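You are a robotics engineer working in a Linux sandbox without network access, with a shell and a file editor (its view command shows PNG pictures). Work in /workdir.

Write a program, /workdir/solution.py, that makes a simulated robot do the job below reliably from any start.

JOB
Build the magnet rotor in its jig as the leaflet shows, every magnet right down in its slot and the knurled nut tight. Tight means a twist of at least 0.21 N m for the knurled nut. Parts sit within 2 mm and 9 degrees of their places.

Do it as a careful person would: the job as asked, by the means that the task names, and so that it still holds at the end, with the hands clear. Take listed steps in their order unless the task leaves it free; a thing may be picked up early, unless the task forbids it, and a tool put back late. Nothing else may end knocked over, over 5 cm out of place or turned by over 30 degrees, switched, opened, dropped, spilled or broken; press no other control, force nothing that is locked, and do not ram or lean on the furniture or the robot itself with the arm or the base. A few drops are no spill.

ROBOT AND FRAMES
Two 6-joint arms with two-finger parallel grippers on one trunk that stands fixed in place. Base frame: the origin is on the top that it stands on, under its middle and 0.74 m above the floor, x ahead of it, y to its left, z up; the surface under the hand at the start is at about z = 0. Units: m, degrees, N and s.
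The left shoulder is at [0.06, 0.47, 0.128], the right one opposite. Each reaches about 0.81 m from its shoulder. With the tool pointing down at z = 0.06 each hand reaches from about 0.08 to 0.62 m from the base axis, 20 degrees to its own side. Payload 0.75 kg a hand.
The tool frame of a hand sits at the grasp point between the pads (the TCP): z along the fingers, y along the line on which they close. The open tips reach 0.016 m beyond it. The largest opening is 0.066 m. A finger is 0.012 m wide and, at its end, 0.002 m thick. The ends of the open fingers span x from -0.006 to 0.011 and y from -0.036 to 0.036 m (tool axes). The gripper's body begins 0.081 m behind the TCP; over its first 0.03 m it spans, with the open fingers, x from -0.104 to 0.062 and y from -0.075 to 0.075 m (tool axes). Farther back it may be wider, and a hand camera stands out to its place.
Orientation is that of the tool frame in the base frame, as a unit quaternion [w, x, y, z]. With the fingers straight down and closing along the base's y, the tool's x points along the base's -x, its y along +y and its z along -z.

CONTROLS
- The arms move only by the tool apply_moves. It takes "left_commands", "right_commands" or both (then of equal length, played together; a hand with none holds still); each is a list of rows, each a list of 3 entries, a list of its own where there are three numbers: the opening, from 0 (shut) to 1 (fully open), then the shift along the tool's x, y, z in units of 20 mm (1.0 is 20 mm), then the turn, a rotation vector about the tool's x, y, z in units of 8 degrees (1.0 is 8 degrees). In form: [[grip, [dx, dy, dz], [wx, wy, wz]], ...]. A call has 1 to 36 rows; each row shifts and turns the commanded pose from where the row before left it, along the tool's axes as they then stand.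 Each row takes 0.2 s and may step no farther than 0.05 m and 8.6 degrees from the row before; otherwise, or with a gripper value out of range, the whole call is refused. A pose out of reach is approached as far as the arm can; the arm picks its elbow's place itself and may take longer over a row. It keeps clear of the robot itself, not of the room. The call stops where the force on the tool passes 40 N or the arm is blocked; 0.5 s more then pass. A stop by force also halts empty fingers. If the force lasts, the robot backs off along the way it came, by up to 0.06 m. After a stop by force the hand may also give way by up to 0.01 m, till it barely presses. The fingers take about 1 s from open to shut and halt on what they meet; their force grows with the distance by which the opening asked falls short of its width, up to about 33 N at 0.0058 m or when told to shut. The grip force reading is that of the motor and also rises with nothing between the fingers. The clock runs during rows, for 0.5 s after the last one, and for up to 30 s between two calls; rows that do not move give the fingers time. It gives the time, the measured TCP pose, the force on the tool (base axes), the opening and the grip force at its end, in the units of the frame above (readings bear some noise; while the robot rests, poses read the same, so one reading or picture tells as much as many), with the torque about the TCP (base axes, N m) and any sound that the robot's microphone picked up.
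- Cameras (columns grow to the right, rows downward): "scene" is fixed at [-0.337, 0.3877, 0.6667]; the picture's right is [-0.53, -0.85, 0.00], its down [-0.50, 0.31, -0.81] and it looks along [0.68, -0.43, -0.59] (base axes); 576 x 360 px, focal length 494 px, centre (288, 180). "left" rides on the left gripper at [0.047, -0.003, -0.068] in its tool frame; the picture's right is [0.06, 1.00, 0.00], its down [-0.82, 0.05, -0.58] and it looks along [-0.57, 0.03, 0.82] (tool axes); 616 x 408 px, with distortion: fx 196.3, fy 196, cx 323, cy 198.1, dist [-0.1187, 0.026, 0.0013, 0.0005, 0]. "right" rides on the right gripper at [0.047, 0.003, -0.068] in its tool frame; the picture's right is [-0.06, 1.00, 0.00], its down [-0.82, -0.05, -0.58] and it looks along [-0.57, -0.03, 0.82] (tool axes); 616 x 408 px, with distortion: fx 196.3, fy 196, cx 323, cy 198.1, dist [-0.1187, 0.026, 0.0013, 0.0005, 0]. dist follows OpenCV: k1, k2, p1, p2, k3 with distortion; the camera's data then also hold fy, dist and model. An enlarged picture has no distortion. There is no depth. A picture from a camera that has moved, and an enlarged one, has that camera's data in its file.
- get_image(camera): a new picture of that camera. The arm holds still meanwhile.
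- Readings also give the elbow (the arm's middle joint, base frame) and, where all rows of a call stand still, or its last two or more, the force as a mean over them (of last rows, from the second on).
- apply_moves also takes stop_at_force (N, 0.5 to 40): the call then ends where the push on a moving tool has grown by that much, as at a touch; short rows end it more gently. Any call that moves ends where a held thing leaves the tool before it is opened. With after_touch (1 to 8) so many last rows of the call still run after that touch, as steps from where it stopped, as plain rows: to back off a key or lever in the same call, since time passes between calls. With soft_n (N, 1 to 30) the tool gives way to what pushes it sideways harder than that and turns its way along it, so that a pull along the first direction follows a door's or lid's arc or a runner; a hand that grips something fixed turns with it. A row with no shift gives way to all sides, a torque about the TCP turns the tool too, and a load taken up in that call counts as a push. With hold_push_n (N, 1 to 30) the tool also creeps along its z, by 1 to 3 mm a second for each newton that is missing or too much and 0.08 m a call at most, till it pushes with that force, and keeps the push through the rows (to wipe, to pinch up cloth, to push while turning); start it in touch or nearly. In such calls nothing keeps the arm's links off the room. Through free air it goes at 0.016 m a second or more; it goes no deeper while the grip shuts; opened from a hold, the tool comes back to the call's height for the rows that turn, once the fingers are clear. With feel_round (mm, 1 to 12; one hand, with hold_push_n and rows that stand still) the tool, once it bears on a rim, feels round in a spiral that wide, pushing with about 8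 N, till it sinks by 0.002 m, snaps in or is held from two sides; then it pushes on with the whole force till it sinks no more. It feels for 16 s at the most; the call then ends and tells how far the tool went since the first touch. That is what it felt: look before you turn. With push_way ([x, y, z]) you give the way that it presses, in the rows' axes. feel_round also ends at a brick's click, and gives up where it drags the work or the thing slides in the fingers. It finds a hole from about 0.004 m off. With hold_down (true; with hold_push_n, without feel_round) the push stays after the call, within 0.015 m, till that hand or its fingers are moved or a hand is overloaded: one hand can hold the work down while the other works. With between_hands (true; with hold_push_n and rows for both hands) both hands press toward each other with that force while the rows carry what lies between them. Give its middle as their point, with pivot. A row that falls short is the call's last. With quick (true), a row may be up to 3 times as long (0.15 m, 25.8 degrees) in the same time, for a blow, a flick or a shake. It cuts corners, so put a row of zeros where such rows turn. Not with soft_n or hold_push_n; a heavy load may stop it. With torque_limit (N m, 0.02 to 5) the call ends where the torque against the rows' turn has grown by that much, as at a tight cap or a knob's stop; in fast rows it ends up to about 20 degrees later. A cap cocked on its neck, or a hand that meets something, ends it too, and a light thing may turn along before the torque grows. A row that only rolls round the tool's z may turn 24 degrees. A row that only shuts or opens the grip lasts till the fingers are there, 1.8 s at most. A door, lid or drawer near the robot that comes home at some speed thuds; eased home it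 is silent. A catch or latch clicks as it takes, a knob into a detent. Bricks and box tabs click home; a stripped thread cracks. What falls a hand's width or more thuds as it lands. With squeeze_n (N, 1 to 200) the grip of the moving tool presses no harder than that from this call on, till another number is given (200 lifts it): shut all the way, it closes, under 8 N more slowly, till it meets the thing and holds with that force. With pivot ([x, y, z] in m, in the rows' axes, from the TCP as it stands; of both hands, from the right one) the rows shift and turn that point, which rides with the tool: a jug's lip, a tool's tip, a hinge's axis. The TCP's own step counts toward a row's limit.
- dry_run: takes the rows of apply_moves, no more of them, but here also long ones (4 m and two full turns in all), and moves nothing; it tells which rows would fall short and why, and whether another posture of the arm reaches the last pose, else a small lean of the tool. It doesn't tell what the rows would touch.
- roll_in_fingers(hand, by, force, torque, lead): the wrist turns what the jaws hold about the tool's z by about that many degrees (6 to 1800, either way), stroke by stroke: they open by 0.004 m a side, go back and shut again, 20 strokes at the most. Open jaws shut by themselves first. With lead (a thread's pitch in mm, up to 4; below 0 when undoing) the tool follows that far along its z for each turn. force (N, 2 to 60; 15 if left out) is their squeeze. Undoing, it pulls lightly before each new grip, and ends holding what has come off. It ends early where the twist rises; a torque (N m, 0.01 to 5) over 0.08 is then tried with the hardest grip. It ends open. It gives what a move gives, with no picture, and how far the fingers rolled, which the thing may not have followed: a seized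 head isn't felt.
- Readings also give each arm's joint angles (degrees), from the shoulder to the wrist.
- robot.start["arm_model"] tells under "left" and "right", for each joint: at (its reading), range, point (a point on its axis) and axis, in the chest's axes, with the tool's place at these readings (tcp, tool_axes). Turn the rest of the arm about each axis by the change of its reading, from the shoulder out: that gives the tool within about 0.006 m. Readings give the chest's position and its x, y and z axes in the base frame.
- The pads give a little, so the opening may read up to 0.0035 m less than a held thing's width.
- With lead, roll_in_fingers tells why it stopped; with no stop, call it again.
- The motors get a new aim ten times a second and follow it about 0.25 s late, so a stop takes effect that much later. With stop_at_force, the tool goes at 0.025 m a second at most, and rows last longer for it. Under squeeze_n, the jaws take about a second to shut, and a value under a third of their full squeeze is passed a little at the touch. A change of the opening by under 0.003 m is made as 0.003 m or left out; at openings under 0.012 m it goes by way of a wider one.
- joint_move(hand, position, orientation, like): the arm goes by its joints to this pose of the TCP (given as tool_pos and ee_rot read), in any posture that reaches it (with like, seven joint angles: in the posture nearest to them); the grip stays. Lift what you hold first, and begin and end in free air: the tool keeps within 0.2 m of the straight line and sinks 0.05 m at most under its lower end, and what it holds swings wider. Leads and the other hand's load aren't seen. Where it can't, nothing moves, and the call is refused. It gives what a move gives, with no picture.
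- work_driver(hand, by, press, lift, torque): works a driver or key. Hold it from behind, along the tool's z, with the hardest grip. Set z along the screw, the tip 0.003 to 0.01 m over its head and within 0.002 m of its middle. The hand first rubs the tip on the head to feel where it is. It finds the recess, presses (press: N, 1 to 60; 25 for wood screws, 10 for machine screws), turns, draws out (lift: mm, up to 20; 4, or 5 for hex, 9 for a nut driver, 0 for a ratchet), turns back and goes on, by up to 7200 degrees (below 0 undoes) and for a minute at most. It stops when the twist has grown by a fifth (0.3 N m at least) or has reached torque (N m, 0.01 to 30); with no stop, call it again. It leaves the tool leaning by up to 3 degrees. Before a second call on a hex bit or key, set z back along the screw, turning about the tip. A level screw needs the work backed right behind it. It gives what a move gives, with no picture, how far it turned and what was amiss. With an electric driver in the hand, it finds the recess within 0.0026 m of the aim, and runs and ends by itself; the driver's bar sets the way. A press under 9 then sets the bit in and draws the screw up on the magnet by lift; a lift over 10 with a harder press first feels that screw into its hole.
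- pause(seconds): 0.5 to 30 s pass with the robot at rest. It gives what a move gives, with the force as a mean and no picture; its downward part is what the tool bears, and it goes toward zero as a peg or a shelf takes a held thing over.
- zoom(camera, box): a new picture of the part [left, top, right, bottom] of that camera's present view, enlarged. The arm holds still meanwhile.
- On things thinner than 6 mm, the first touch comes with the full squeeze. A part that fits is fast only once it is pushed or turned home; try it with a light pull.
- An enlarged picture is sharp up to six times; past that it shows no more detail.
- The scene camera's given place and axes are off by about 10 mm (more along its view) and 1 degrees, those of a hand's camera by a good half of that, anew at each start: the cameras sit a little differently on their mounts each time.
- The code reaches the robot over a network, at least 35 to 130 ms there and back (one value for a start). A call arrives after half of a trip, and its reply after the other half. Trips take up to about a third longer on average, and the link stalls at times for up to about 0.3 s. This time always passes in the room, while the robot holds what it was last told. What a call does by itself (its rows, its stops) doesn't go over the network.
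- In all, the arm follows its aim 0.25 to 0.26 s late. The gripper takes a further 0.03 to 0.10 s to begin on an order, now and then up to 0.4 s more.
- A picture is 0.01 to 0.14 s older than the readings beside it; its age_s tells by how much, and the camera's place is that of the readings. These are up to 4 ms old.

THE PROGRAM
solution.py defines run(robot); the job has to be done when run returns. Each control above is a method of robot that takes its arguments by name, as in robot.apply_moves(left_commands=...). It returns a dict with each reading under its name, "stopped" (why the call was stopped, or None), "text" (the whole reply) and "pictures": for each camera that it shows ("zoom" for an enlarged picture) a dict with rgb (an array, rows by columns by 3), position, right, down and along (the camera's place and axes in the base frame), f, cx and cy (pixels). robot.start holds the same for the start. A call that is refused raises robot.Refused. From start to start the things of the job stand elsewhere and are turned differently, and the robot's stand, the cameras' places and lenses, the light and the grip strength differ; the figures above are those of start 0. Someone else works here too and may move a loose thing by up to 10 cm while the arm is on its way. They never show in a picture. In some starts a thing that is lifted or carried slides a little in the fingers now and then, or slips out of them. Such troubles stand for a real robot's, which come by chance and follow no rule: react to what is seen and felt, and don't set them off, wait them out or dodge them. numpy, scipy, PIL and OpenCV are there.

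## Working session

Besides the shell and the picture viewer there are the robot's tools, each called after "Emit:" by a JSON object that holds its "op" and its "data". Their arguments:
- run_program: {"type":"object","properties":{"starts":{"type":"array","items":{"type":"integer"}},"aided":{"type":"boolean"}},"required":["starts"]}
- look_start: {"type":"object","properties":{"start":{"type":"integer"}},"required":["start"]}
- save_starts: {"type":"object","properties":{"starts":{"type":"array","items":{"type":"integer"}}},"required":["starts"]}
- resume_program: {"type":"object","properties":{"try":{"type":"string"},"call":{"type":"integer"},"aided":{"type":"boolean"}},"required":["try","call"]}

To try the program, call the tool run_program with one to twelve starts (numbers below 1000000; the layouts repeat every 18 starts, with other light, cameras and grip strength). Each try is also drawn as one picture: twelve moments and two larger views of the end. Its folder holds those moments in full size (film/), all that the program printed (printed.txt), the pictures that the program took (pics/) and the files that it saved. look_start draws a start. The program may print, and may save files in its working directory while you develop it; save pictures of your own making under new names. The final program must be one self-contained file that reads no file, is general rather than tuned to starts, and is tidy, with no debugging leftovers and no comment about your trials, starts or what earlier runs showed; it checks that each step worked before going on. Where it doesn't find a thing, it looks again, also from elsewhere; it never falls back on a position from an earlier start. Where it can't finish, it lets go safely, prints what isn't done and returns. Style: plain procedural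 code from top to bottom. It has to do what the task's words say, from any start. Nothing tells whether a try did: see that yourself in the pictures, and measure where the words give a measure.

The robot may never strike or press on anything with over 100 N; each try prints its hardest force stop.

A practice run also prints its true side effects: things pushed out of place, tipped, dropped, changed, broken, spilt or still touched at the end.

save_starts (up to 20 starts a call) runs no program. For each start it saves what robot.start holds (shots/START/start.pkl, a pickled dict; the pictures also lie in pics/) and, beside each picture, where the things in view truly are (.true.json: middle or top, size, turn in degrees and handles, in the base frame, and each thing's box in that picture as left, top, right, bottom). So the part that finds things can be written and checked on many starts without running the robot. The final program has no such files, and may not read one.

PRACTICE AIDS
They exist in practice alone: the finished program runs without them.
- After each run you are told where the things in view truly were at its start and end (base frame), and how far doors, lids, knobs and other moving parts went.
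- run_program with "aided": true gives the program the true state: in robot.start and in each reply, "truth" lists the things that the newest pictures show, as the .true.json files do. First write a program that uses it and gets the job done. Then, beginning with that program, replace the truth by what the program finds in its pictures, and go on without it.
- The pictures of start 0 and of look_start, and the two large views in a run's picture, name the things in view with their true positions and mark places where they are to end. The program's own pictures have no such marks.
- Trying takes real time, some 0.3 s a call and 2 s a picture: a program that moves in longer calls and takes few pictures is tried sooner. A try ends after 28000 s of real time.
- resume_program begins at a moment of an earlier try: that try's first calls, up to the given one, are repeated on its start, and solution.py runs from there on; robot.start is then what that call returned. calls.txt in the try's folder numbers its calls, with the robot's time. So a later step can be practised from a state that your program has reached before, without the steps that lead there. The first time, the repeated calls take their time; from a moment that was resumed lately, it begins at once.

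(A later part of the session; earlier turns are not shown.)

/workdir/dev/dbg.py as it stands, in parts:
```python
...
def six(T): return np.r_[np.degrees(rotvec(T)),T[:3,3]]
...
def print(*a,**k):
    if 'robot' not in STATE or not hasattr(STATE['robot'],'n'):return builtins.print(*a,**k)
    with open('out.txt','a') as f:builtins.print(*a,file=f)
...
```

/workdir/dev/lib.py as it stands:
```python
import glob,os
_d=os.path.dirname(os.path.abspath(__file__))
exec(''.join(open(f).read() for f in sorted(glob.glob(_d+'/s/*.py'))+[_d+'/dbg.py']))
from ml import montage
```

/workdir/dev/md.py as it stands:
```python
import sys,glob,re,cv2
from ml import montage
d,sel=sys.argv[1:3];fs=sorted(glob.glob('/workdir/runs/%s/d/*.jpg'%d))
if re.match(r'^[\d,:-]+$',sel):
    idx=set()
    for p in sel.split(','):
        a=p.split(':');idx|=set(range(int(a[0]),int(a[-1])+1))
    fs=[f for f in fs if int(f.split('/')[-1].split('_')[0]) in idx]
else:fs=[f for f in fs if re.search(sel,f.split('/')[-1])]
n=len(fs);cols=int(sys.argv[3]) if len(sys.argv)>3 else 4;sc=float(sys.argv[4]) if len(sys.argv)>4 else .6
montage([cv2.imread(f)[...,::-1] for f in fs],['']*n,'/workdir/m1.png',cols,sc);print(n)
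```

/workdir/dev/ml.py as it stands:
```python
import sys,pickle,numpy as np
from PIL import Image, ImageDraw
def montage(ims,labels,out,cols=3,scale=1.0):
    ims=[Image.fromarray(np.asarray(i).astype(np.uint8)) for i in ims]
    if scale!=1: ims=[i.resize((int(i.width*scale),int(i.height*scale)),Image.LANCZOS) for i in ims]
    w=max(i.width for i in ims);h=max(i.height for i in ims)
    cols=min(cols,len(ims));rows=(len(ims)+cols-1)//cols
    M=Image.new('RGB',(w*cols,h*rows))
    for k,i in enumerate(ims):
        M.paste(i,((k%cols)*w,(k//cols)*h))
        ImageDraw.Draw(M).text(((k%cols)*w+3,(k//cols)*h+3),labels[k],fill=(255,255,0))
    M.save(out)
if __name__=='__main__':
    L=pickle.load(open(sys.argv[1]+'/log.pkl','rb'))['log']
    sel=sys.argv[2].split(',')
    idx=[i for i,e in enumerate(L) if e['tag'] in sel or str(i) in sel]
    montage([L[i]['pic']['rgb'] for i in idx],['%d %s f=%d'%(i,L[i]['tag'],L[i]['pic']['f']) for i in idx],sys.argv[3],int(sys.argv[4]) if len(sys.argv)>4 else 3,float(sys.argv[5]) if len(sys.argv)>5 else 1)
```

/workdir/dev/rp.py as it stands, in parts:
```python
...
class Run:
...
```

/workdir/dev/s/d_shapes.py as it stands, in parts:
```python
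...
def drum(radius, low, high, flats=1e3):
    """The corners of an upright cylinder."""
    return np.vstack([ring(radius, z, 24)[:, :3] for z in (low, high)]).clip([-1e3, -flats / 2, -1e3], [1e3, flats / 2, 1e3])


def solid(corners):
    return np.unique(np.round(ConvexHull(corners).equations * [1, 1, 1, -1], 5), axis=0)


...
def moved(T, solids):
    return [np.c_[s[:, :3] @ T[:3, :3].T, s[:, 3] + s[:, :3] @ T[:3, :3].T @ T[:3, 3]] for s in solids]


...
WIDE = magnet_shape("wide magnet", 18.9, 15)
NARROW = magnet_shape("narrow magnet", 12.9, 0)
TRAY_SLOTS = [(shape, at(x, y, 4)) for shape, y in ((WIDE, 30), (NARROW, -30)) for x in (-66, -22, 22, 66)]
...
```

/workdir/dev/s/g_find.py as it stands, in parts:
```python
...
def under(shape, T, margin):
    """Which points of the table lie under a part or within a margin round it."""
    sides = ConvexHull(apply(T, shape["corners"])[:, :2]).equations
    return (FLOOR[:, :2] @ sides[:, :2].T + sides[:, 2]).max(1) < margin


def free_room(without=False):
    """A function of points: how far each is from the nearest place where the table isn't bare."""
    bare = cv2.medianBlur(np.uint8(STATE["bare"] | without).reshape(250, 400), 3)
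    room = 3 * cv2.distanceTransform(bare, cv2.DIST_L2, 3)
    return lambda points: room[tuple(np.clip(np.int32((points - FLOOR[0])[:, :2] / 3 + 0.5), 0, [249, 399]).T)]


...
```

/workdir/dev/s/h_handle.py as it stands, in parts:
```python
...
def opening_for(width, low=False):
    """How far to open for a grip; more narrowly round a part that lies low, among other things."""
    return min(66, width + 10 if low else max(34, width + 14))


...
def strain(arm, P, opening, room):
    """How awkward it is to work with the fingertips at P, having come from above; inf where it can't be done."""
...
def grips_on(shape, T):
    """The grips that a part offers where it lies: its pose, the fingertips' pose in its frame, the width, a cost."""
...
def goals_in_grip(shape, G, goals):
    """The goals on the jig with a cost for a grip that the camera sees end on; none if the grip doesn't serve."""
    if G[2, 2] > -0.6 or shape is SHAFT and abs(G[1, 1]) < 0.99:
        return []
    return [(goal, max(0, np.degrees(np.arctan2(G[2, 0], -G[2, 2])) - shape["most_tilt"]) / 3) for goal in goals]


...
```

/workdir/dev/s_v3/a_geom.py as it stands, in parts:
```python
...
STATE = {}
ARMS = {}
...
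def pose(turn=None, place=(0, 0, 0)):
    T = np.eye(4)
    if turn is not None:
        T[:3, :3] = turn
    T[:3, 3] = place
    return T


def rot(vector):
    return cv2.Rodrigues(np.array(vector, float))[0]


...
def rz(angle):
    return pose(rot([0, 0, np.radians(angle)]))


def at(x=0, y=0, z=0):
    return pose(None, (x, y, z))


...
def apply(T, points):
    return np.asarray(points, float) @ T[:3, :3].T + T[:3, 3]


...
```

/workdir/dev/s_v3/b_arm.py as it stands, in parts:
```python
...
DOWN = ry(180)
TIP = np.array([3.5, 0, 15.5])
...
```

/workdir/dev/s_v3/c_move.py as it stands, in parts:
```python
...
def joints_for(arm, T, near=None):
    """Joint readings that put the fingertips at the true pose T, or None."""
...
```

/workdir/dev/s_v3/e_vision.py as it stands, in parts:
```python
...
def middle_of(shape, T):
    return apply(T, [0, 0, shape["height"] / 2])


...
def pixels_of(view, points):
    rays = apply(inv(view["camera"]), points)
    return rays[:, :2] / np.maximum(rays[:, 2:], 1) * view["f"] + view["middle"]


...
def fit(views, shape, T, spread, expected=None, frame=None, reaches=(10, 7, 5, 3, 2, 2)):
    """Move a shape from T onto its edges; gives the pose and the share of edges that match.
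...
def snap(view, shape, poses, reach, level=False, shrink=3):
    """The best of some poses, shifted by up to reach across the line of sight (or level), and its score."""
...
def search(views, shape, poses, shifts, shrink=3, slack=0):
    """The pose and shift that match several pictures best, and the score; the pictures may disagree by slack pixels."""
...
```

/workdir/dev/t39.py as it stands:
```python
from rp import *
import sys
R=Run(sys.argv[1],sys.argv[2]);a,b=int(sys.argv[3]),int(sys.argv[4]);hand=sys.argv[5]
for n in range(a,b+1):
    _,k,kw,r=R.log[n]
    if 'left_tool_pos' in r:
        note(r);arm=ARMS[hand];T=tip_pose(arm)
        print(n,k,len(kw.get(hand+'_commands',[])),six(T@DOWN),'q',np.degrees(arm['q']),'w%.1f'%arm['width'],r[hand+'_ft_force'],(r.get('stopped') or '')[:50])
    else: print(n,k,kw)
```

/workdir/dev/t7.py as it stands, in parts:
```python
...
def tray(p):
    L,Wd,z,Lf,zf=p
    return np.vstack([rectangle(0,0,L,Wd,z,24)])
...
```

View /workdir/m1.png

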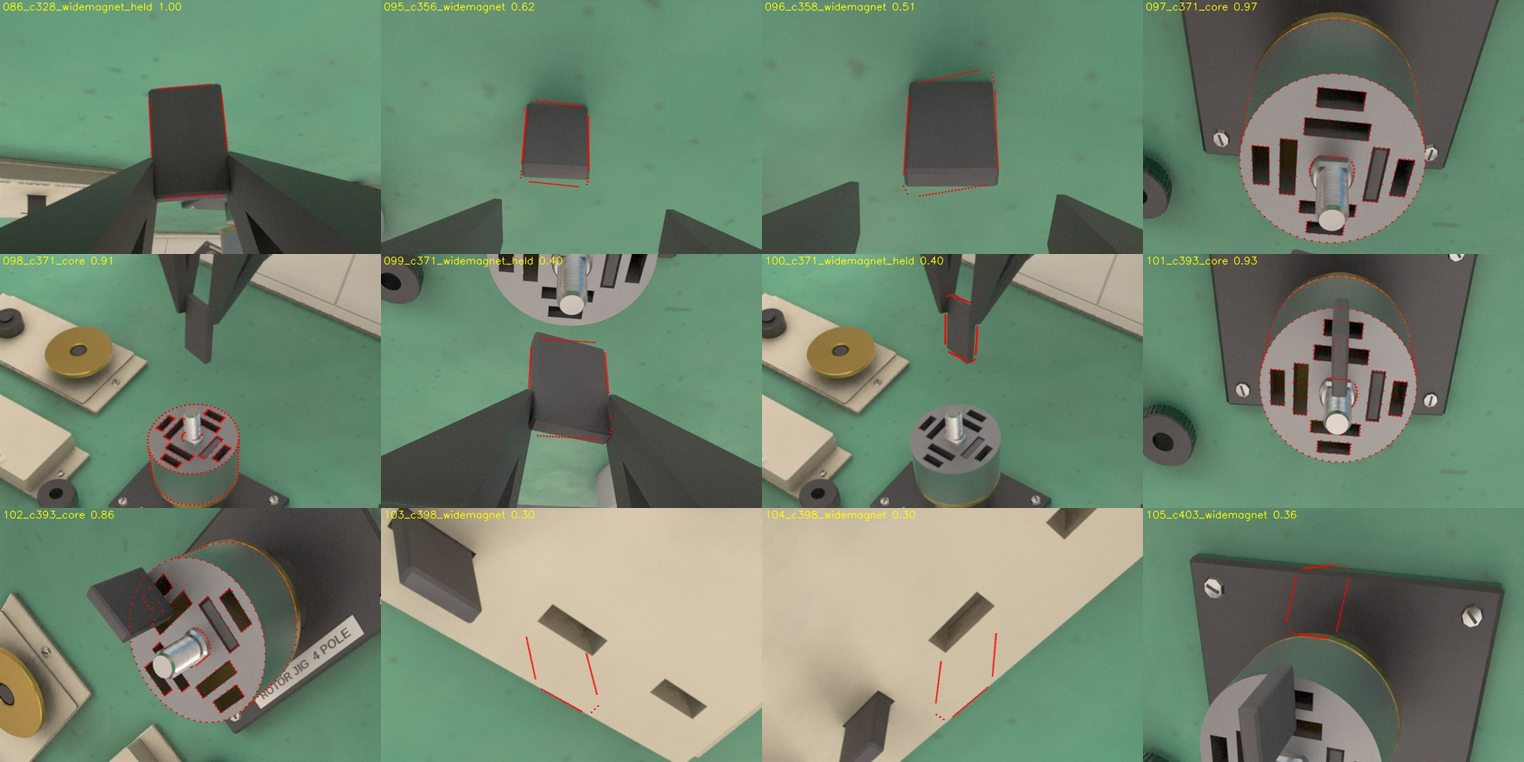

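```bash
cd /workdir/dev; python md.py 059_start291 89,91,92,95,96,99,100,86 4 0.62; python t39.py 059_start291 m14_0 326 336 right;python t39.py 059_start291 m14_0 351 364 left; cat rp.py
```

```text
8
326 apply_moves 12 [ 12.09 -44.05  28.29  93.07 -77.75 138.68] q [106.61   1.00 115.36 -51.97  60.15 100.81] w17.7 [-2.0, 7.5, -1.6] 
327 apply_moves 7 [ 12.35 -43.98  28.27  91.39 -77.25  56.85] q [106.88  10.14 121.97 -60.21  51.03 116.39] w17.7 [-0.5, 1.4, 3.2] 
328 zoom {'camera': 'right', 'box': [263, 65, 411, 214]}
329 apply_moves 4 [ 10.78 -38.66  28.55  91.39 -77.48  40.76] q [104.35  11.07 121.19 -54.69  47.27 111.21] w17.7 [0.3, -6.3, 0.3] 
330 apply_moves 4 [ 10.71 -38.56  28.45  93.56 -77.50  30.27] q [103.96  12.46 121.75 -56.03  45.94 113.06] w17.7 [-1.8, 1.5, 3.9] 
331 apply_moves 3 [ 10.64 -38.53  28.75  93.26 -77.15  25.94] q [103.97  13.09 121.87 -56.55  45.45 113.58] w17.7 [-0.9, 1.9, 3.2] 
332 apply_moves 3 [ 10.63 -38.53  28.78  93.26 -77.20  21.85] q [103.97  13.67 122.06 -57.13  45.02 114.41] w17.7 [-1.1, 2.4, 4.0] 
333 apply_moves 1 [ 10.68 -38.43  28.99  92.85 -77.56  21.05] q [103.99  13.67 122.22 -57.22  44.78 114.42] w32.8 [-1.1, 1.8, 3.9] 
334 apply_moves 7 [ 10.40 -38.38  28.84  76.15 -88.11  43.47] q [107.20   9.83 122.13 -53.08  49.16 111.86] w32.8 [0.4, -1.0, -5.7] 
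335 apply_moves 1 [ 10.98 -38.25  28.79  75.00 -86.84  45.80] q [107.26   9.47 122.10 -53.09  48.96 111.91] w44.7 [-0.2, 1.1, -4.5] 
336 apply_moves 5 [ 11.30 -38.01  28.91  75.59 -87.54 134.98] q [107.02  -0.52 114.88 -44.60  60.05  96.48] w44.7 [0.5, -0.8, -5.0] 
351 zoom {'camera': 'right', 'box': [288, 67, 364, 147]}
352 apply_moves 0 [  0.04  -0.43 -89.67 168.39 391.27 200.88] q [ 37.25 -43.92 128.65   0.55  90.99 -54.43] w66.0 [2.7, -1.6, 0.4] 
353 apply_moves 1 [  0.03  -0.43 -89.61 168.47 391.56 200.88] q [ 37.13 -43.94 128.66   0.56  91.01 -54.50] w34.0 [1.8, -3.1, 1.3] 
354 apply_moves 21 [-31.81  -8.98 -147.46 109.28 -70.77 135.80] q [ 75.41  32.83  60.13  24.17  76.62 -79.61] w34.0 [-3.4, 12.4, -3.4] 
355 apply_moves 6 [-32.25  -9.06 -147.69 109.25 -71.86  61.68] q [ 75.30  35.83  69.36  25.86  65.56 -85.29] w34.0 [0.3, -1.5, 3.0] 
356 zoom {'camera': 'left', 'box': [275, 89, 372, 185]}
357 apply_moves 5 [-33.25  -7.97 -151.72  96.15 -73.07  43.44] q [ 76.52  37.90  69.29  26.41  65.02 -88.97] w34.0 [-1.6, 6.2, 1.2] 
358 zoom {'camera': 'left', 'box': [286, 106, 367, 187]}
359 apply_moves 5 [-29.45 -11.34 -132.78  93.36 -73.90  31.95] q [ 77.99  33.99  78.67  25.70  52.42 -71.41] w34.0 [2.7, -12.2, -1.8] 
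360 apply_moves 4 [-29.23 -12.24 -132.88  88.81 -75.15  27.14] q [ 78.67  34.02  79.64  25.68  50.58 -71.41] w34.0 [0.4, -1.7, 1.9] 
361 apply_moves 4 [-29.28 -12.18 -132.87  87.19 -77.61  20.74] q [ 78.88  34.96  79.29  25.87  50.01 -71.51] w34.0 [-0.5, 8.3, 1.3] 
362 apply_moves 1 [-29.33 -11.95 -132.78  86.38 -77.75  20.47] q [ 78.94  35.08  79.12  25.89  50.19 -71.31] w17.7 [-2.3, 10.5, 0.7] 
363 apply_moves 2 [-29.34 -11.96 -132.78  86.38 -77.95  20.56] q [ 78.95  35.11  79.06  25.89  50.21 -71.30] w17.7 [-2.4, 10.4, 1.5] 
364 apply_moves 6 [-29.18 -11.60 -132.87  85.85 -76.72  42.78] q [ 79.01  33.31  77.62  24.80  53.41 -69.51] w17.7 [-0.4, -0.2, -5.6] 
from lib import *
import json
class Run:
    def __init__(s,name,ck='s0'):
        s.d=d='/workdir/runs/%s/'%name;st,arms,n=pickle.load(open(d+'ck_%s.pkl'%ck,'rb'));STATE.clear();STATE.update(st);STATE.setdefault('waiting',[]);ARMS.update(arms)
        s.log={e[0]:e for e in pickle.load(open(d+'log.pkl','rb'))}
        Z=[n for n,e in s.log.items() if e[1]=='zoom'];P=sorted(glob.glob(d+'pics/*_zoom.png'),key=lambda f:int(f.split('/')[-1].split('_')[0]))
        s.pic=dict(zip(Z[::-1],P[::-1]));s.nz=(len(Z),len(P))
    def view(s,c):
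        n,k,kw,r=s.log[c];note(next(s.log[i][3] for i in range(c,-1,-1) if i in s.log and 'left_tool_pos' in s.log[i][3]));arm=ARMS[kw['camera']];p=dict(r['pictures']['zoom'],rgb=cv2.imread(s.pic[c])[...,::-1].copy())
        v=view_of(p,tip_pose(arm)@arm['mount']);v.update(q=arm['q'],call=c,hand=arm['hand']);return with_fingers(v,arm)
    def calls(s,pat):
        return [int(f.split('/')[-1].split('_')[1][1:]) for f in sorted(glob.glob(s.d+'d/*%s*.jpg'%pat))]
```

View /workdir/m1.png

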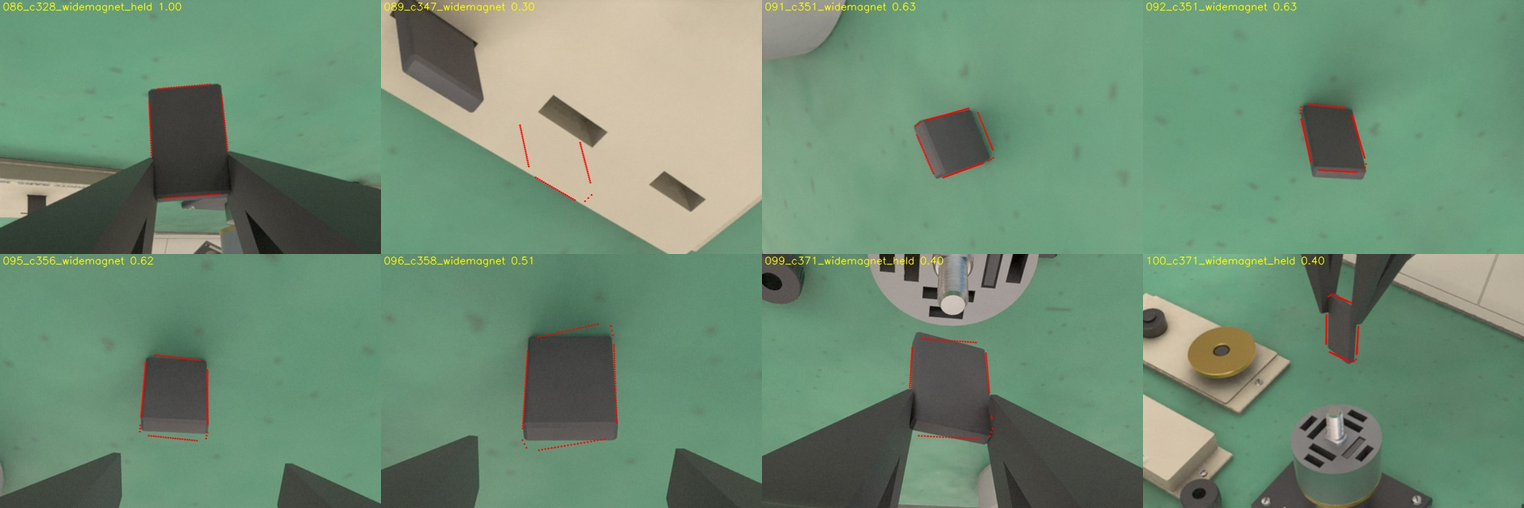

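```bash
cd /workdir/dev; grep -n -B4 "didn't get to the jig" /workdir/runs/059_start2{49,90}/out.txt | cut -c1-230 | sed 's/.*out.txt//'; grep -n -B6 -A3 "held thing left" /workdir/runs/059_start290/out.txt | cut -c1-230; grep -c "didn't get to" /workdir/runs/05*/out.txt | grep -v ":0"; cat > t47.py <<'E'
from rp import *
R=Run('059_start291','m14_0');arm=ARMS['right']
T=pose(rot(np.radians([0.31,-45,0.76])),(287.10,99.89,61.38))@inv(DOWN)
for z in (0,25,60,73.6,80,85,90):
    P=at(z=z)@T;goal=inv(arm['base'])@P@at(*-TIP);sh,w=apply(arm['chest'],arm['points'][1]),apply(goal,[0,0,-200]);q=joints_for(arm,P)
    print(z,norm(w-sh),None if q is None else np.degrees(q))
print(np.degrees(arm['limits']))
E
python t47.py
```

```text
-66-CHECKPOINT m14_0 call 297 t 587.3
-67-[297 587s] plan wide magnet right True cost 19.3 w 18.9 [ -0.04 -35.00  -0.15 243.66 -102.37  25.55] [ -0.06 -35.00  -0.18 200.12  99.63  61.04]
-68-     at6 1.1
-69-[308 604s] shut [  0.55   0.19   0.10] w 18.0
:70:Trying again: the hand didn't get to the jig
--
-96-CHECKPOINT m14_180 call 380 t 711.2
-97-[380 711s] plan wide magnet right True cost 16.1 w 18.9 [ -0.03 -35.00  -0.10 295.29 -190.79  25.54] [ -0.05 -35.00  -0.14 222.97  99.34  61.04]
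-98-     at6 0.9
-99-[391 727s] shut [ -0.56  -1.25  -0.56] w 18.0
:100:Trying again: the hand didn't get to the jig
58-     socket 0.94 -1.4,-0.6,0.1,1.5 socket 0.80 -1.2,-0.7,-0.4,-0.1
59-[280 527s] slot 0.49 0 0
60-CHECKPOINT m14_0 call 280 t 527.1
61-[280 527s] plan wide magnet right True cost 16.9 w 18.9 [ -0.03 -40.00  -0.10 295.65 -102.79  25.70] [ -0.05 -40.00  -0.14 251.17  99.27  61.20]
62-     at6 1.8
63-[291 544s] shut [  1.70   0.17   0.93] w 16.3
64:  [call 292 apply_moves stopped: stopped in row 6 (right hand): the held thing left the tool; the commanded pose is now the measured one]
65-Trying again: the part left the fingers
66-     socket 0.92 -1.3,-0.8,0.3,0.7 socket 0.94 -1.4,0.2,0.3,0.8
67-[302 564s] slot 0.06 0 0
/workdir/runs/052_start242/out.txt:2
/workdir/runs/053_start249/out.txt:1
/workdir/runs/058_start275/out.txt:7
/workdir/runs/059_start249/out.txt:1
/workdir/runs/059_start290/out.txt:1
/workdir/runs/059_start291/out.txt:1
0 582.1345793719006 [ 82.13  54.21  43.17 -46.46  76.51  88.75]
25 586.4313348346783 [ 82.13  53.31  40.10 -45.97  79.31  85.89]
60 594.1642611615566 [ 82.13  53.23  33.56 -45.46  84.01  81.21]
73.6 597.695220054771 [ 82.12  53.81  29.85 -45.35  86.26  79.01]
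80 599.4564227882163 [ 82.12  54.29  27.69 -45.33  87.46  77.84]
85 600.8762029046759 None
90 602.3341428245935 None
[[-175.00 175.00]
 [-104.00  70.00]
 [  2.00 178.00]
 [-175.00 175.00]
 [-105.00 126.00]
 [-175.00 175.00]]
```

```bash
cd /workdir/dev; cat > t47.py <<'E'
from rp import *
import sys
R=Run(sys.argv[1],sys.argv[2]);yaw=int(sys.argv[3])
shape=WIDE;T=STATE['waiting'][0];slot=rz(yaw)@at(14)@rz(90);goals=[STATE["core"] @ slot @ rz(y) for y in (0, 180)]
room=free_room(under(shape,T,7));print(six(T),six(STATE['jig']),six(goals[0]))
o=[]
for h,arm in ARMS.items():
  for T,G,w,c in grips_on(shape,T):
    for goal,ex in goals_in_grip(shape,G,goals):
        a,b=strain(arm,T@G,opening_for(w),room),strain(arm,goal@G,w+10,room)
        if a+b<1e3:o.append((a+b+c+ex+2*(h=='left'),h,w,a,b,c,ex,six(T@G@DOWN)[:3],six(goal@G@DOWN)[:3],np.degrees(joints_for(arm,goal@G))))
for x in sorted(o,key=lambda x:x[0])[:16]:print('%.1f %s %.0f a%.1f b%.1f c%.1f ex%.1f'%x[:7],*x[7:])
E
python t47.py 059_start291 m14_0 90; python t47.py 059_start290 m14_180 270
```

```text
[ -0.00  -0.01 -89.15 330.86 -104.31   4.01] [  0.00   0.00 -89.20 270.98  99.67   0.00] [  0.00   0.00  90.80 284.97  99.86  39.50]
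18.4 right 19 a13.4 b4.9 c0.0 ex0.0 [  0.32 -45.00   0.81] [  0.31 -45.00   0.76] [ 82.13  54.20  43.18 -46.46  76.50  88.75]
19.2 right 19 a14.5 b4.7 c0.0 ex0.0 [  0.36 -50.00   0.80] [  0.35 -50.00   0.75] [ 83.39  54.31  45.56 -51.93  75.87  92.54]
27.4 right 5 a11.6 b0.8 c15.0 ex0.0 [-19.43 -19.72 -87.61] [ 19.78 -19.51  89.22] [ 64.92  41.03  60.01  11.57  54.61 -31.25]
28.0 right 5 a12.2 b0.8 c15.0 ex0.0 [ 19.78 -19.50  89.27] [ 19.78 -19.51  89.22] [ 64.92  41.03  60.01  11.57  54.61 -31.25]
28.1 right 5 a10.5 b1.7 c15.0 ex0.8 [-15.55 -15.79 -88.17] [ 15.83 -15.61  89.79] [ 65.70  44.83  51.71   8.03  63.25 -28.07]
28.6 right 5 a11.0 b1.7 c15.0 ex0.8 [ 15.83 -15.60  89.84] [ 15.83 -15.61  89.79] [ 65.70  44.83  51.71   8.03  63.25 -28.07]
29.5 right 5 a13.5 b1.0 c15.0 ex0.0 [ 23.72 -23.38  88.58] [ 23.72 -23.39  88.53] [ 64.13  38.06  67.01  16.15  46.70 -35.56]
30.8 left 5 a13.1 b0.7 c15.0 ex0.0 [-19.43 -19.72 -87.61] [-19.43 -19.71 -87.66] [ 51.17   9.03 112.91  23.83  36.21 -55.51]
31.1 left 5 a13.1 b1.0 c15.0 ex0.0 [-23.30 -23.65 -86.93] [-23.30 -23.63 -86.97] [ 49.52   7.79 116.54  32.77  32.01 -64.71]
31.3 right 5 a14.9 b1.4 c15.0 ex0.0 [ 27.66 -27.26  87.75] [ 27.65 -27.27  87.71] [ 63.33  35.75  73.10  22.26  39.47 -41.47]
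31.3 left 5 a13.1 b1.1 c15.0 ex0.0 [-19.43 -19.72 -87.61] [ 19.78 -19.51  89.22] [ 62.98  35.05  70.93  -9.96  92.86 152.70]
31.5 left 5 a13.1 b1.4 c15.0 ex0.0 [-23.30 -23.65 -86.93] [ 23.72 -23.39  88.53] [ 63.75  38.79  65.88 -11.78  98.86 152.82]
32.5 left 5 a14.2 b1.4 c15.0 ex0.0 [-27.16 -27.57 -86.12] [-27.17 -27.55 -86.17] [ 47.83   6.97 119.98  43.95  28.87 -76.27]
33.2 right 5 a16.4 b1.8 c15.0 ex0.0 [ 31.58 -31.12  86.80] [ 31.58 -31.14  86.75] [ 62.54  34.01  78.45  30.62  33.05 -49.70]
34.5 left 5 a15.7 b1.8 c15.0 ex0.0 [-31.01 -31.48 -85.19] [-31.02 -31.46 -85.24] [ 46.13   6.59 123.19  57.12  27.21 -89.96]
36.5 left 5 a17.3 b2.3 c15.0 ex0.0 [-34.85 -35.38 -84.13] [-34.87 -35.36 -84.18] [ 44.43   6.69 126.16  71.17  27.38 -104.67]
[  0.00  -0.00 -90.10 293.57 -190.79   4.00] [ -0.00  -0.00 -90.15 235.25  99.31   0.00] [ -0.00  -0.00 -90.15 221.25  99.35  39.50]
16.1 right 19 a11.8 b4.3 c0.0 ex0.0 [ -0.03 -35.00  -0.10] [ -0.05 -35.00  -0.14] [ 85.55  51.63  44.09 -34.95  82.76  89.10]
18.8 right 19 a12.6 b6.2 c0.0 ex0.0 [ -0.03 -40.00  -0.10] [ -0.05 -40.00  -0.14] [ 87.04  51.74  46.02 -40.11  82.16  92.12]
21.9 right 19 a13.4 b8.5 c0.0 ex0.0 [ -0.04 -45.00  -0.10] [ -0.06 -45.00  -0.14] [ 88.43  52.16  47.59 -45.23  82.00  95.12]
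24.9 right 19 a14.5 b10.4 c0.0 ex0.0 [ -0.04 -50.00  -0.09] [ -0.06 -50.00  -0.14] [ 89.70  52.86  48.84 -50.28  82.24  98.06]
28.1 right 5 a11.8 b0.4 c15.0 ex0.8 [ 15.67 -15.71  88.90] [ 15.67 -15.71  88.86] [ 71.99  37.92  64.65   6.95  58.37 -20.60]
28.3 right 5 a12.0 b0.4 c15.0 ex0.8 [-15.71 -15.68 -89.10] [ 15.67 -15.71  88.86] [ 71.99  37.92  64.65   6.95  58.37 -20.60]
28.6 right 5 a12.9 b0.7 c15.0 ex0.0 [ 19.58 -19.62  88.34] [ 19.57 -19.63  88.29] [ 71.40  34.69  71.71   9.81  50.00 -23.23]
28.9 right 5 a13.2 b0.7 c15.0 ex0.0 [-19.63 -19.60 -88.54] [ 19.57 -19.63  88.29] [ 71.40  34.69  71.71   9.81  50.00 -23.23]
29.3 right 5 a10.8 b1.0 c15.0 ex2.5 [ 11.76 -11.78  89.34] [ 11.76 -11.79  89.29] [ 72.55  41.87  56.49   4.74  67.23 -18.71]
29.3 right 5 a10.9 b1.0 c15.0 ex2.5 [-11.79 -11.77 -89.54] [ 11.76 -11.79  89.29] [ 72.55  41.87  56.49   4.74  67.23 -18.71]
30.1 right 5 a14.1 b1.0 c15.0 ex0.0 [ 23.49 -23.53  87.65] [ 23.47 -23.54  87.61] [ 70.79  32.07  77.97  13.69  42.00 -26.95]
30.6 right 5 a14.6 b1.0 c15.0 ex0.0 [-23.54 -23.50 -87.85] [ 23.47 -23.54  87.61] [ 70.79  32.07  77.97  13.69  42.00 -26.95]
31.9 right 5 a15.5 b1.4 c15.0 ex0.0 [ 27.38 -27.43  86.84] [ 27.37 -27.44  86.79] [ 70.17  29.97  83.59  19.24  34.40 -32.40]
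32.4 right 5 a16.1 b1.4 c15.0 ex0.0 [-27.44 -27.39 -87.03] [ 27.37 -27.44  86.79] [ 70.17  29.97  83.59  19.24  34.40 -32.40]
32.5 right 19 a28.2 b4.3 c0.0 ex0.0 [ 54.10  -0.05 171.58] [ -0.05 -35.00  -0.14] [ 85.55  51.63  44.09 -34.95  82.76  89.10]
33.8 right 5 a17.0 b1.8 c15.0 ex0.0 [ 31.26 -31.32  85.90] [ 31.25 -31.33  85.85] [ 69.56  28.39  88.64  27.64  27.36 -40.76]
```

```bash
cd /workdir/dev; ls /workdir/runs/059_start290/d | awk -F_ '{c=substr($2,2)+0; if (c>=280 && c<=322) print}' | tr '\n' ' '; python md.py 059_start290 '_c(28[1-9]|29.|30.|31.)_wide' 4 0.62; python t39.py 059_start290 m14_0 282 294 right; grep -h "shut" /workdir/runs/059*/out.txt | awk '{print $NF}' | sort -n | uniq -c | tr '\n' ' '
```

```text
074_c280_core.jpg 075_c280_core.jpg 076_c284_widemagnet.jpg 077_c286_widemagnet.jpg 078_c302_core.jpg 079_c302_core.jpg 080_c307_widemagnet.jpg 081_c307_widemagnet.jpg 082_c311_widemagnet.jpg 083_c311_widemagnet.jpg 084_c311_narrowmagnet.jpg 085_c311_narrowmagnet.jpg 086_c316_widemagnet.jpg 087_c318_widemagnet.jpg 8
282 apply_moves 22 [ -0.62 -39.56   0.03 265.02 -103.97 133.16] q [ 79.03   7.31 105.94 -42.97  65.88  96.33] w34.0 [2.6, 9.4, 0.3] 
283 apply_moves 6 [ -0.29 -39.55   0.23 266.11 -104.97  58.00] q [ 78.75  13.92 112.94 -48.41  55.85 107.22] w34.0 [-0.2, 1.4, 3.4] 
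284 zoom {'camera': 'right', 'box': [275, 79, 375, 179]}
285 apply_moves 5 [  6.75 -39.21  18.37 278.34 -103.48  42.19] q [ 74.01  10.12 122.63 -57.88  37.29  99.03] w34.0 [1.6, 9.2, -2.8] 
286 zoom {'camera': 'right', 'box': [272, 97, 357, 182]}
287 apply_moves 4 [ 10.71 -39.04  29.39 286.42 -102.72  37.90] q [ 69.67   8.30 126.69 -63.79  26.30  92.82] w34.0 [2.5, 7.5, -3.2] 
288 apply_moves 4 [ 10.94 -39.28  29.79 290.85 -101.14  31.72] q [ 68.96   9.55 126.66 -66.78  25.08  95.11] w34.0 [-2.2, -4.1, 2.4] 
289 apply_moves 4 [ 10.74 -38.90  29.73 294.64 -102.21  23.89] q [ 68.18  10.79 126.63 -68.29  24.20  96.40] w34.0 [-2.3, -5.1, 1.4] 
290 apply_moves 1 [ 10.83 -39.13  29.84 295.39 -101.47  24.46] q [ 68.15  10.83 126.57 -68.84  24.14  96.77] w16.3 [-3.8, -7.2, 3.8] 
291 apply_moves 2 [ 10.82 -39.14  29.85 295.38 -101.37  24.46] q [ 68.16  10.84 126.55 -68.85  24.16  96.77] w16.3 [-3.4, -7.4, 2.5] 
292 apply_moves 6 [ 10.97 -38.88  29.78 293.74 -102.31  47.98] q [ 68.24   7.19 125.59 -59.79  26.02  87.01] w0.0 [0.4, -0.3, 0.0] stopped in row 6 (right hand): the held thing left
293 apply_moves 0 [ 10.97 -38.88  29.78 293.74 -102.31  47.98] q [ 68.24   7.19 125.59 -59.79  26.02  87.01] w0.0 [-0.7, -0.9, 0.1] 
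294 joint_move 0 [ 11.01 -38.87  29.79 293.74 -102.30  47.98] q [ 68.22   7.18 125.61 -59.79  25.96  87.01] w0.0 [-1.2, 0.1, 0.1] 
      6 3.7       8 3.8       3 3.9       3 4.0       4 4.1       1 9.7       3 9.8       7 9.9       1 10.1       2 11.6       9 11.8       5 11.9       5 12.0       1 12.7       1 13.0       1 16.3      11 17.7       7 17.8      17 17.9      13 18.0       1 28.1       1 28.2       3 28.5      13 28.6       2 28.7       1 57.0       8 57.1       6 57.2       2 57.3       4 57.4       8 57.5       2 57.6       1 57.7       3 57.8 
```

View /workdir/m1.png

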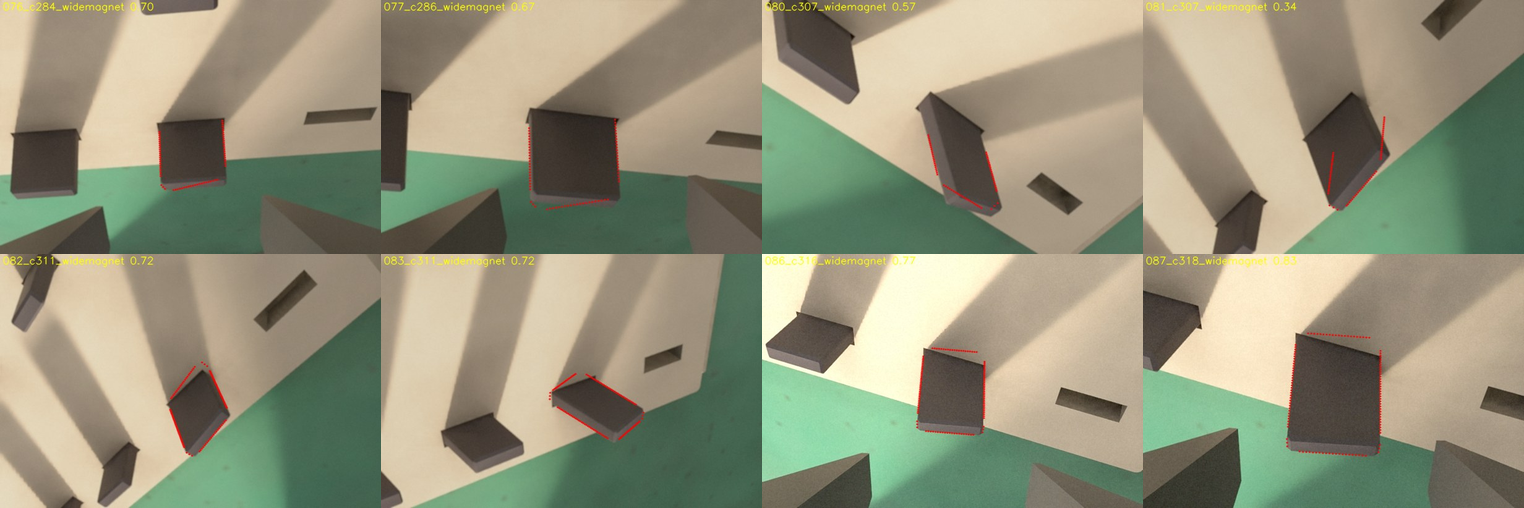

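```bash
cd /workdir/dev; grep -h "in hand .* magnet" /workdir/runs/05[79]*/out.txt | awk '{print $7}' | sort -n | uniq -c | awk '{printf "%s:%s ",$2,$1}'; echo; cat > t48.py <<'E'
from rp import *
import sys,re
def meas(view,shape,T,reach,spins,spread,exp=None):
    view = dict(view, covers=view["covers"] + moved(T, [solid(drum(150, -20, 10.8))]))
    shape = dict(shape, body=[shape["corners"].clip([-99, -99, 11])])
    T = snap(view, shape, [T @ rz(spin) for spin in spins], reach, True)[0]
    return fit([view], shape, T, spread, frame=at(*middle_of(shape, T)))
V=[((-6,-3,0,3,6),[.03,.03,10,20,20,.05]),((0,),[.03,.03,.3,20,20,.05]),((0,),[.03,.03,.3,20,20,1]),((0,),[.5,.5,.3,20,20,.05])]
out=[]
for d in sorted(glob.glob('/workdir/runs/059*')):
    run=d.split('/')[-1];R=Run(run,'m14_0');W=list(STATE['waiting']);tray=W[0]@inv(TRAY_SLOTS[1][1])
    for shape in (WIDE,NARROW):
      cs=[int(f.split('/')[-1].split('_')[1][1:]) for f in sorted(glob.glob(d+'/d/*_%s.jpg'%shape['name'].replace(' ','')))]
      for c in cs:
        if cs.count(c)>1 or R.log[c][1]!='zoom':continue
        v=R.view(c);slots=[tray@T for s,T in TRAY_SLOTS if s['name']==shape['name']]
        px=[norm(pixels_of(v,middle_of(shape,T)[None])[0]-np.array(v['rgb'].shape[1::-1])/2) for T in slots]
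        if min(px)>120:continue
        T0=slots[int(np.argmin(px))];row=[]
        for spins,spread in V:
            T,s=meas(v,shape,T0,12,spins,spread);row.append(np.r_[six(inv(T0)@T),s])
        out.append(row)
        if abs(row[0][2])>5 or min(r[6] for r in row)<.6:print(run[-3:],c,shape['name'][:4],*['y%.0f (%.1f %.1f %.1f) %.2f |'%(r[2],*r[3:]) for r in row])
out=np.array(out);print(len(out));print(out.mean(0));print(out.std(0));print(np.percentile(out[:,:,6],[2,10,50],axis=0))
E
python t48.py
```

```text
0.40:1 0.72:1 0.74:1 0.81:1 0.82:1 0.83:1 0.84:2 0.85:2 0.88:1 0.89:5 0.90:2 0.91:1 0.92:5 0.93:6 0.94:5 0.95:6 0.96:6 0.97:7 0.98:8 0.99:21 1.00:16 
246 524 narr y-6 (0.6 1.9 0.0) 0.84 | y-0 (0.5 1.9 0.0) 0.91 | y-0 (0.5 1.5 0.4) 0.91 | y-0 (0.5 1.9 0.0) 0.89 |
246 559 narr y5 (0.1 2.3 0.0) 0.82 | y-0 (0.1 2.3 0.0) 0.91 | y0 (0.1 1.3 0.8) 0.94 | y-0 (0.2 2.2 0.0) 0.89 |
250 466 narr y9 (-0.1 2.4 0.0) 0.85 | y-0 (-0.0 1.9 0.0) 0.68 | y0 (-0.0 3.4 1.3) 0.94 | y-0 (-0.0 2.0 0.0) 0.66 |
288 387 narr y7 (1.1 0.7 0.0) 0.76 | y-0 (1.1 0.9 0.0) 0.89 | y-0 (1.1 -0.3 1.2) 0.90 | y-0 (1.1 0.8 0.0) 0.91 |
288 423 narr y-5 (0.1 0.5 0.0) 0.84 | y-0 (0.1 0.6 0.0) 0.81 | y-0 (2.1 0.5 1.9) 0.84 | y-0 (0.1 0.5 0.0) 0.87 |
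288 453 narr y-9 (1.5 1.0 0.0) 0.76 | y-0 (1.3 1.3 0.0) 0.63 | y-0 (1.4 -0.5 1.8) 0.90 | y-0 (1.3 1.2 0.0) 0.65 |
288 487 narr y-6 (2.3 1.0 0.0) 0.68 | y-0 (2.3 1.1 0.0) 0.69 | y-0 (-0.4 1.1 2.3) 0.93 | y-0 (2.3 1.3 0.0) 0.65 |
289 441 narr y7 (-0.3 2.0 0.0) 0.79 | y0 (-0.2 2.4 0.0) 0.61 | y0 (-0.5 0.7 1.5) 0.91 | y0 (-0.3 2.3 0.0) 0.61 |
290 284 wide y19 (0.0 -1.0 -0.0) 0.70 | y0 (-0.1 0.7 -0.0) 0.92 | y0 (-0.1 1.0 -0.2) 0.92 | y0 (-0.0 0.7 -0.0) 0.93 |
290 316 wide y-0 (-4.0 -9.8 -0.0) 0.27 | y-0 (-5.7 -12.5 -0.0) 0.21 | y-0 (-5.3 -12.2 -0.3) 0.21 | y-0 (-5.5 -12.4 -0.0) 0.21 |
290 318 wide y4 (-3.4 5.8 -0.0) 0.20 | y0 (-4.0 5.3 -0.0) 0.24 | y0 (-3.9 6.0 -0.6) 0.24 | y0 (-4.0 5.3 -0.0) 0.21 |
292 305 wide y-0 (-0.7 2.8 0.0) 0.59 | y-0 (-0.7 2.8 0.0) 0.59 | y-0 (-0.3 -0.7 3.7) 0.88 | y0 (-0.7 2.8 0.0) 0.59 |
292 435 narr y-0 (0.0 -3.6 0.0) 0.58 | y-0 (0.0 -3.6 0.0) 0.58 | y-0 (-0.2 0.3 3.8) 0.94 | y0 (0.1 -3.6 0.0) 0.58 |
292 473 narr y2 (-3.7 0.0 0.0) 0.81 | y0 (-3.6 0.0 0.0) 0.67 | y-0 (-0.4 -0.1 3.2) 0.88 | y0 (-3.6 0.1 0.0) 0.50 |
292 475 narr y-4 (-3.6 -0.2 0.0) 0.82 | y0 (8.6 -0.1 0.0) 0.36 | y0 (0.8 -0.2 4.1) 0.82 | y0 (8.6 -0.1 0.0) 0.36 |
292 504 narr y0 (-0.5 -3.0 0.0) 0.60 | y-0 (0.5 -3.0 0.0) 0.57 | y-0 (0.2 0.8 3.9) 0.94 | y0 (0.6 -3.0 0.0) 0.55 |
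292 533 narr y3 (-3.2 0.1 0.0) 0.73 | y0 (9.1 -0.2 0.0) 0.33 | y-0 (0.8 0.0 4.4) 0.89 | y0 (-1.2 -0.2 0.0) 0.71 |
294 442 narr y7 (0.7 2.7 0.0) 0.81 | y-0 (0.6 2.4 0.0) 0.72 | y-0 (0.8 3.7 1.0) 0.96 | y-0 (0.7 2.5 0.0) 0.86 |
184
[[ -0.00  -0.00   0.30  -0.08   1.11   0.00   0.87]
 [ -0.00  -0.00   0.02   0.04   1.10   0.00   0.86]
 [ -0.00  -0.00   0.01   0.01   0.94   0.55   0.92]
 [ -0.03  -0.05   0.02   0.00   1.09   0.00   0.86]]
[[  0.00   0.00   2.25   1.01   1.57   0.01   0.13]
 [  0.00   0.00   0.11   1.37   1.67   0.01   0.14]
 [  0.00   0.00   0.06   0.96   1.52   1.19   0.09]
 [  0.20   0.09   0.10   1.19   1.65   0.01   0.14]]
[[  0.60   0.50   0.73   0.54]
 [  0.66   0.63   0.88   0.63]
 [  0.92   0.92   0.93   0.92]]
```

```bash
cd /workdir/dev; cat > st3.py <<'E'
import glob,re,sys,numpy as np
rows=[]
for f in sorted(glob.glob('/workdir/runs/%s*/out.txt'%sys.argv[1])):
    t=open(f).read()
    for m in re.finditer(r'plan (wide|narrow) magnet (\w+) True cost (\S+) w (\S+) \[(.*?)\] \[(.*?)\](.*?)(?=\] plan|=====|\Z)',t,re.S):
        b=m[7];fl=lambda s:[float(x) for x in re.findall(r'-?\d+\.\d+',s)]
        h=re.search(r'in hand \w+ magnet (\S+) \[(.*?)\]',b)
        rows.append((f.split('/')[-2],m[1],m[2],float(m[3]),float(m[4]),fl(m[5]),fl(m[6]),fl(h[2]) if h else None,b.count('felt'),b.count('BLOCKED'),len(re.findall(r'slot \S+ \d',b)),re.findall('Trying again: (.*)',b)))
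for k in ('wide','narrow'):
  for thick in (0,1):
    R=[r for r in rows if r[1]==k and (r[4]<6)==thick];H=np.array([r[7] for r in R if r[7]])
    if len(R):print(k,'thick' if thick else 'edge',len(R),'felt',sum(r[8] for r in R),'blocked',sum(r[9] for r in R),'pushed',sum(r[10]>1 for r in R),'mishap',sum(len(r[11]) for r in R),'H sd',H.std(0).round(1),'max',abs(H).max(0))
for r in rows:
    if r[1]=='wide' and (r[4]<6 or abs(r[5][1])>30):print(r[0][:3],r[0][-3:],r[2],r[3],r[4],np.round(r[6]),r[7] and r[7][1],*r[8:])
E
python st3.py '05[3579]'
```

```text
wide edge 72 felt 26 blocked 3 pushed 0 mishap 6 H sd [0.7 1.4 0.8 0.9 0.1 1.6] max [2.55 6.06 1.44 5.93 0.59 7.17]
wide thick 12 felt 3 blocked 2 pushed 0 mishap 2 H sd [0.4 0.5 0.7 2.  0.2 1.3] max [0.99 0.89 1.36 6.2  0.32 3.01]
narrow edge 34 felt 25 blocked 4 pushed 0 mishap 1 H sd [0.6 1.1 1.1 1.5 0.1 1.8] max [1.42 6.13 2.49 6.82 0.13 7.78]
narrow thick 39 felt 16 blocked 1 pushed 0 mishap 0 H sd [0.5 1.3 0.7 1.  0.1 1.4] max [1.49 4.81 2.33 4.39 0.27 6.31]
053 239 right 11.4 4.8 [ 16. -16.  88. 300.  48.  61.] 0.28 0 0 1 []
053 239 right 10.9 4.8 [ 16. -16.  88. 272.  48.  61.] -0.06 1 0 1 []
053 243 right 10.7 4.8 [ 16. -16.  89. 263.  50.  61.] 0.89 0 0 1 []
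053 245 right 10.8 4.8 [  0. -20.   1. 283.  38.  61.] -0.66 0 0 1 []
053 245 right 10.0 4.8 [ 16. -16.  90. 296.  53.  61.] 0.81 0 0 1 []
053 248 right 9.6 4.8 [ -0. -20.  -0. 289.  36.  61.] 0.12 0 0 1 []
053 249 right 13.3 4.8 [ 16. -16.  89. 200. 101.  61.] 0.81 0 0 1 []
053 249 right 13.3 4.8 [ 16. -16.  89. 172. 101.  61.] 0.3 1 1 0 ["the hand didn't get to the jig"]
053 250 right 10.0 4.8 [  0. -20.   0. 288.  37.  61.] -0.83 1 0 0 ["the core isn't to be seen"]
053 251 right 10.7 4.8 [ -0. -20.  -0. 280.  35.  61.] 0.6 0 0 1 []
053 251 right 10.8 4.8 [ 16. -16.  89. 293.  50.  61.] 0.69 0 0 1 []
059 249 right 19.3 18.9 [ -0. -35.  -0. 200. 100.  61.] -0.51 0 0 1 ["the hand didn't get to the jig"]
059 249 right 27.5 4.8 [ 16. -16.  89. 170. 101.  61.] 0.67 0 1 1 []
059 290 right 16.9 18.9 [ -0. -40.  -0. 251.  99.  61.] None 0 0 1 ['the part left the fingers']
059 290 right 16.1 18.9 [ -0. -35.  -0. 223.  99.  61.] -1.04 0 0 1 ["the hand didn't get to the jig"]
059 291 right 18.4 18.9 [  0. -45.   1. 287. 100.  61.] -5.44 0 0 1 ["the hand didn't get to the jig"]
```

```bash
cd /workdir/dev; cat x9.py; cat ed.py; cat mk.sh; cp -r s s_v4; python t47.py 059_start249 m14_0 90 | head -8
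```

```text
import random
_fetch=fetch;_count={}
def fetch(shape,T,hands,goals):
    arm,H,goal=_fetch(shape,T,hands,goals)
    k=_count[shape['name']]=_count.get(shape['name'],0)+1
    if k in DROPS.get(shape['name'],()):
        make_way(arm,goal[:3,3]);rise(arm)
        u=random.Random(str(STATE['reply'])).choice([0,0,.3,.55])
        here=tip_pose(arm);to=at(z=CARRY-(goal@inv(H))[2,3])@goal@inv(H)
        if u:swing(arm,between(here,to,u),still=0)
        say('DROP',shape['name'],u,tip_pose(arm)[:3,3])
        arm['held']=0;set_grip(arm,arm['width']+6);set_grip(arm,0)
        arm['held']=arm['load']=0;STATE['last seen']=at(*tip_pose(arm)[:2,3])
        raise Mishap('the part left the fingers (test)')
    return arm,H,goal
def sub(p,*pairs):
    p='/workdir/dev/s/'+p;s=open(p).read()
    for a,b in zip(pairs[::2],pairs[1::2]):
        assert a in s,(p,a)
        s=s.replace(a,b)
    open(p,'w').write(s)
#!/bin/bash
cd /workdir/dev; cat s/*.py dbg.py $1 > /workdir/solution.py; python -m py_compile /workdir/solution.py
[  0.00   0.00 -90.15 241.94 -102.37   4.01] [ -0.00  -0.00 -90.19 184.40  99.68   0.00] [  0.00   0.00  89.81 198.40  99.64  39.50]
19.3 right 19 a11.8 b7.5 c0.0 ex0.0 [ -0.04 -35.00  -0.15] [ -0.06 -35.00  -0.18] [ 88.27  51.30  44.03 -35.75  84.43  89.36]
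22.6 right 19 a12.5 b10.1 c0.0 ex0.0 [ -0.05 -40.00  -0.15] [ -0.07 -40.00  -0.18] [ 89.77  51.62  45.53 -40.82  84.15  92.16]
24.7 left 19 a14.9 b7.8 c0.0 ex0.0 [ -0.05 -40.00  -0.15] [ -0.07 -40.00  -0.18] [ 88.92  12.72 113.68 -45.52  61.66 111.77]
27.2 right 19 a15.8 b11.5 c0.0 ex0.0 [ -0.05 -45.00  -0.14] [ -0.07 -45.00  -0.18] [ 91.17  52.21  46.75 -45.85  84.25  94.92]
27.6 left 19 a14.9 b10.7 c0.0 ex0.0 [ -0.05 -40.00  -0.15] [ 61.50  -0.10 168.98] [ 53.33  27.13  90.20  31.88  88.53 -137.08]
28.2 right 5 a11.9 b0.4 c15.0 ex0.8 [ 15.67 -15.71  88.85] [ 15.66 -15.71  88.81] [ 74.79  36.67  66.34   5.47  57.72 -20.01]
28.7 right 5 a13.1 b0.7 c15.0 ex0.0 [ 19.58 -19.63  88.29] [ 19.57 -19.63  88.25] [ 74.27  33.54  73.20   8.08  49.36 -22.44]
```

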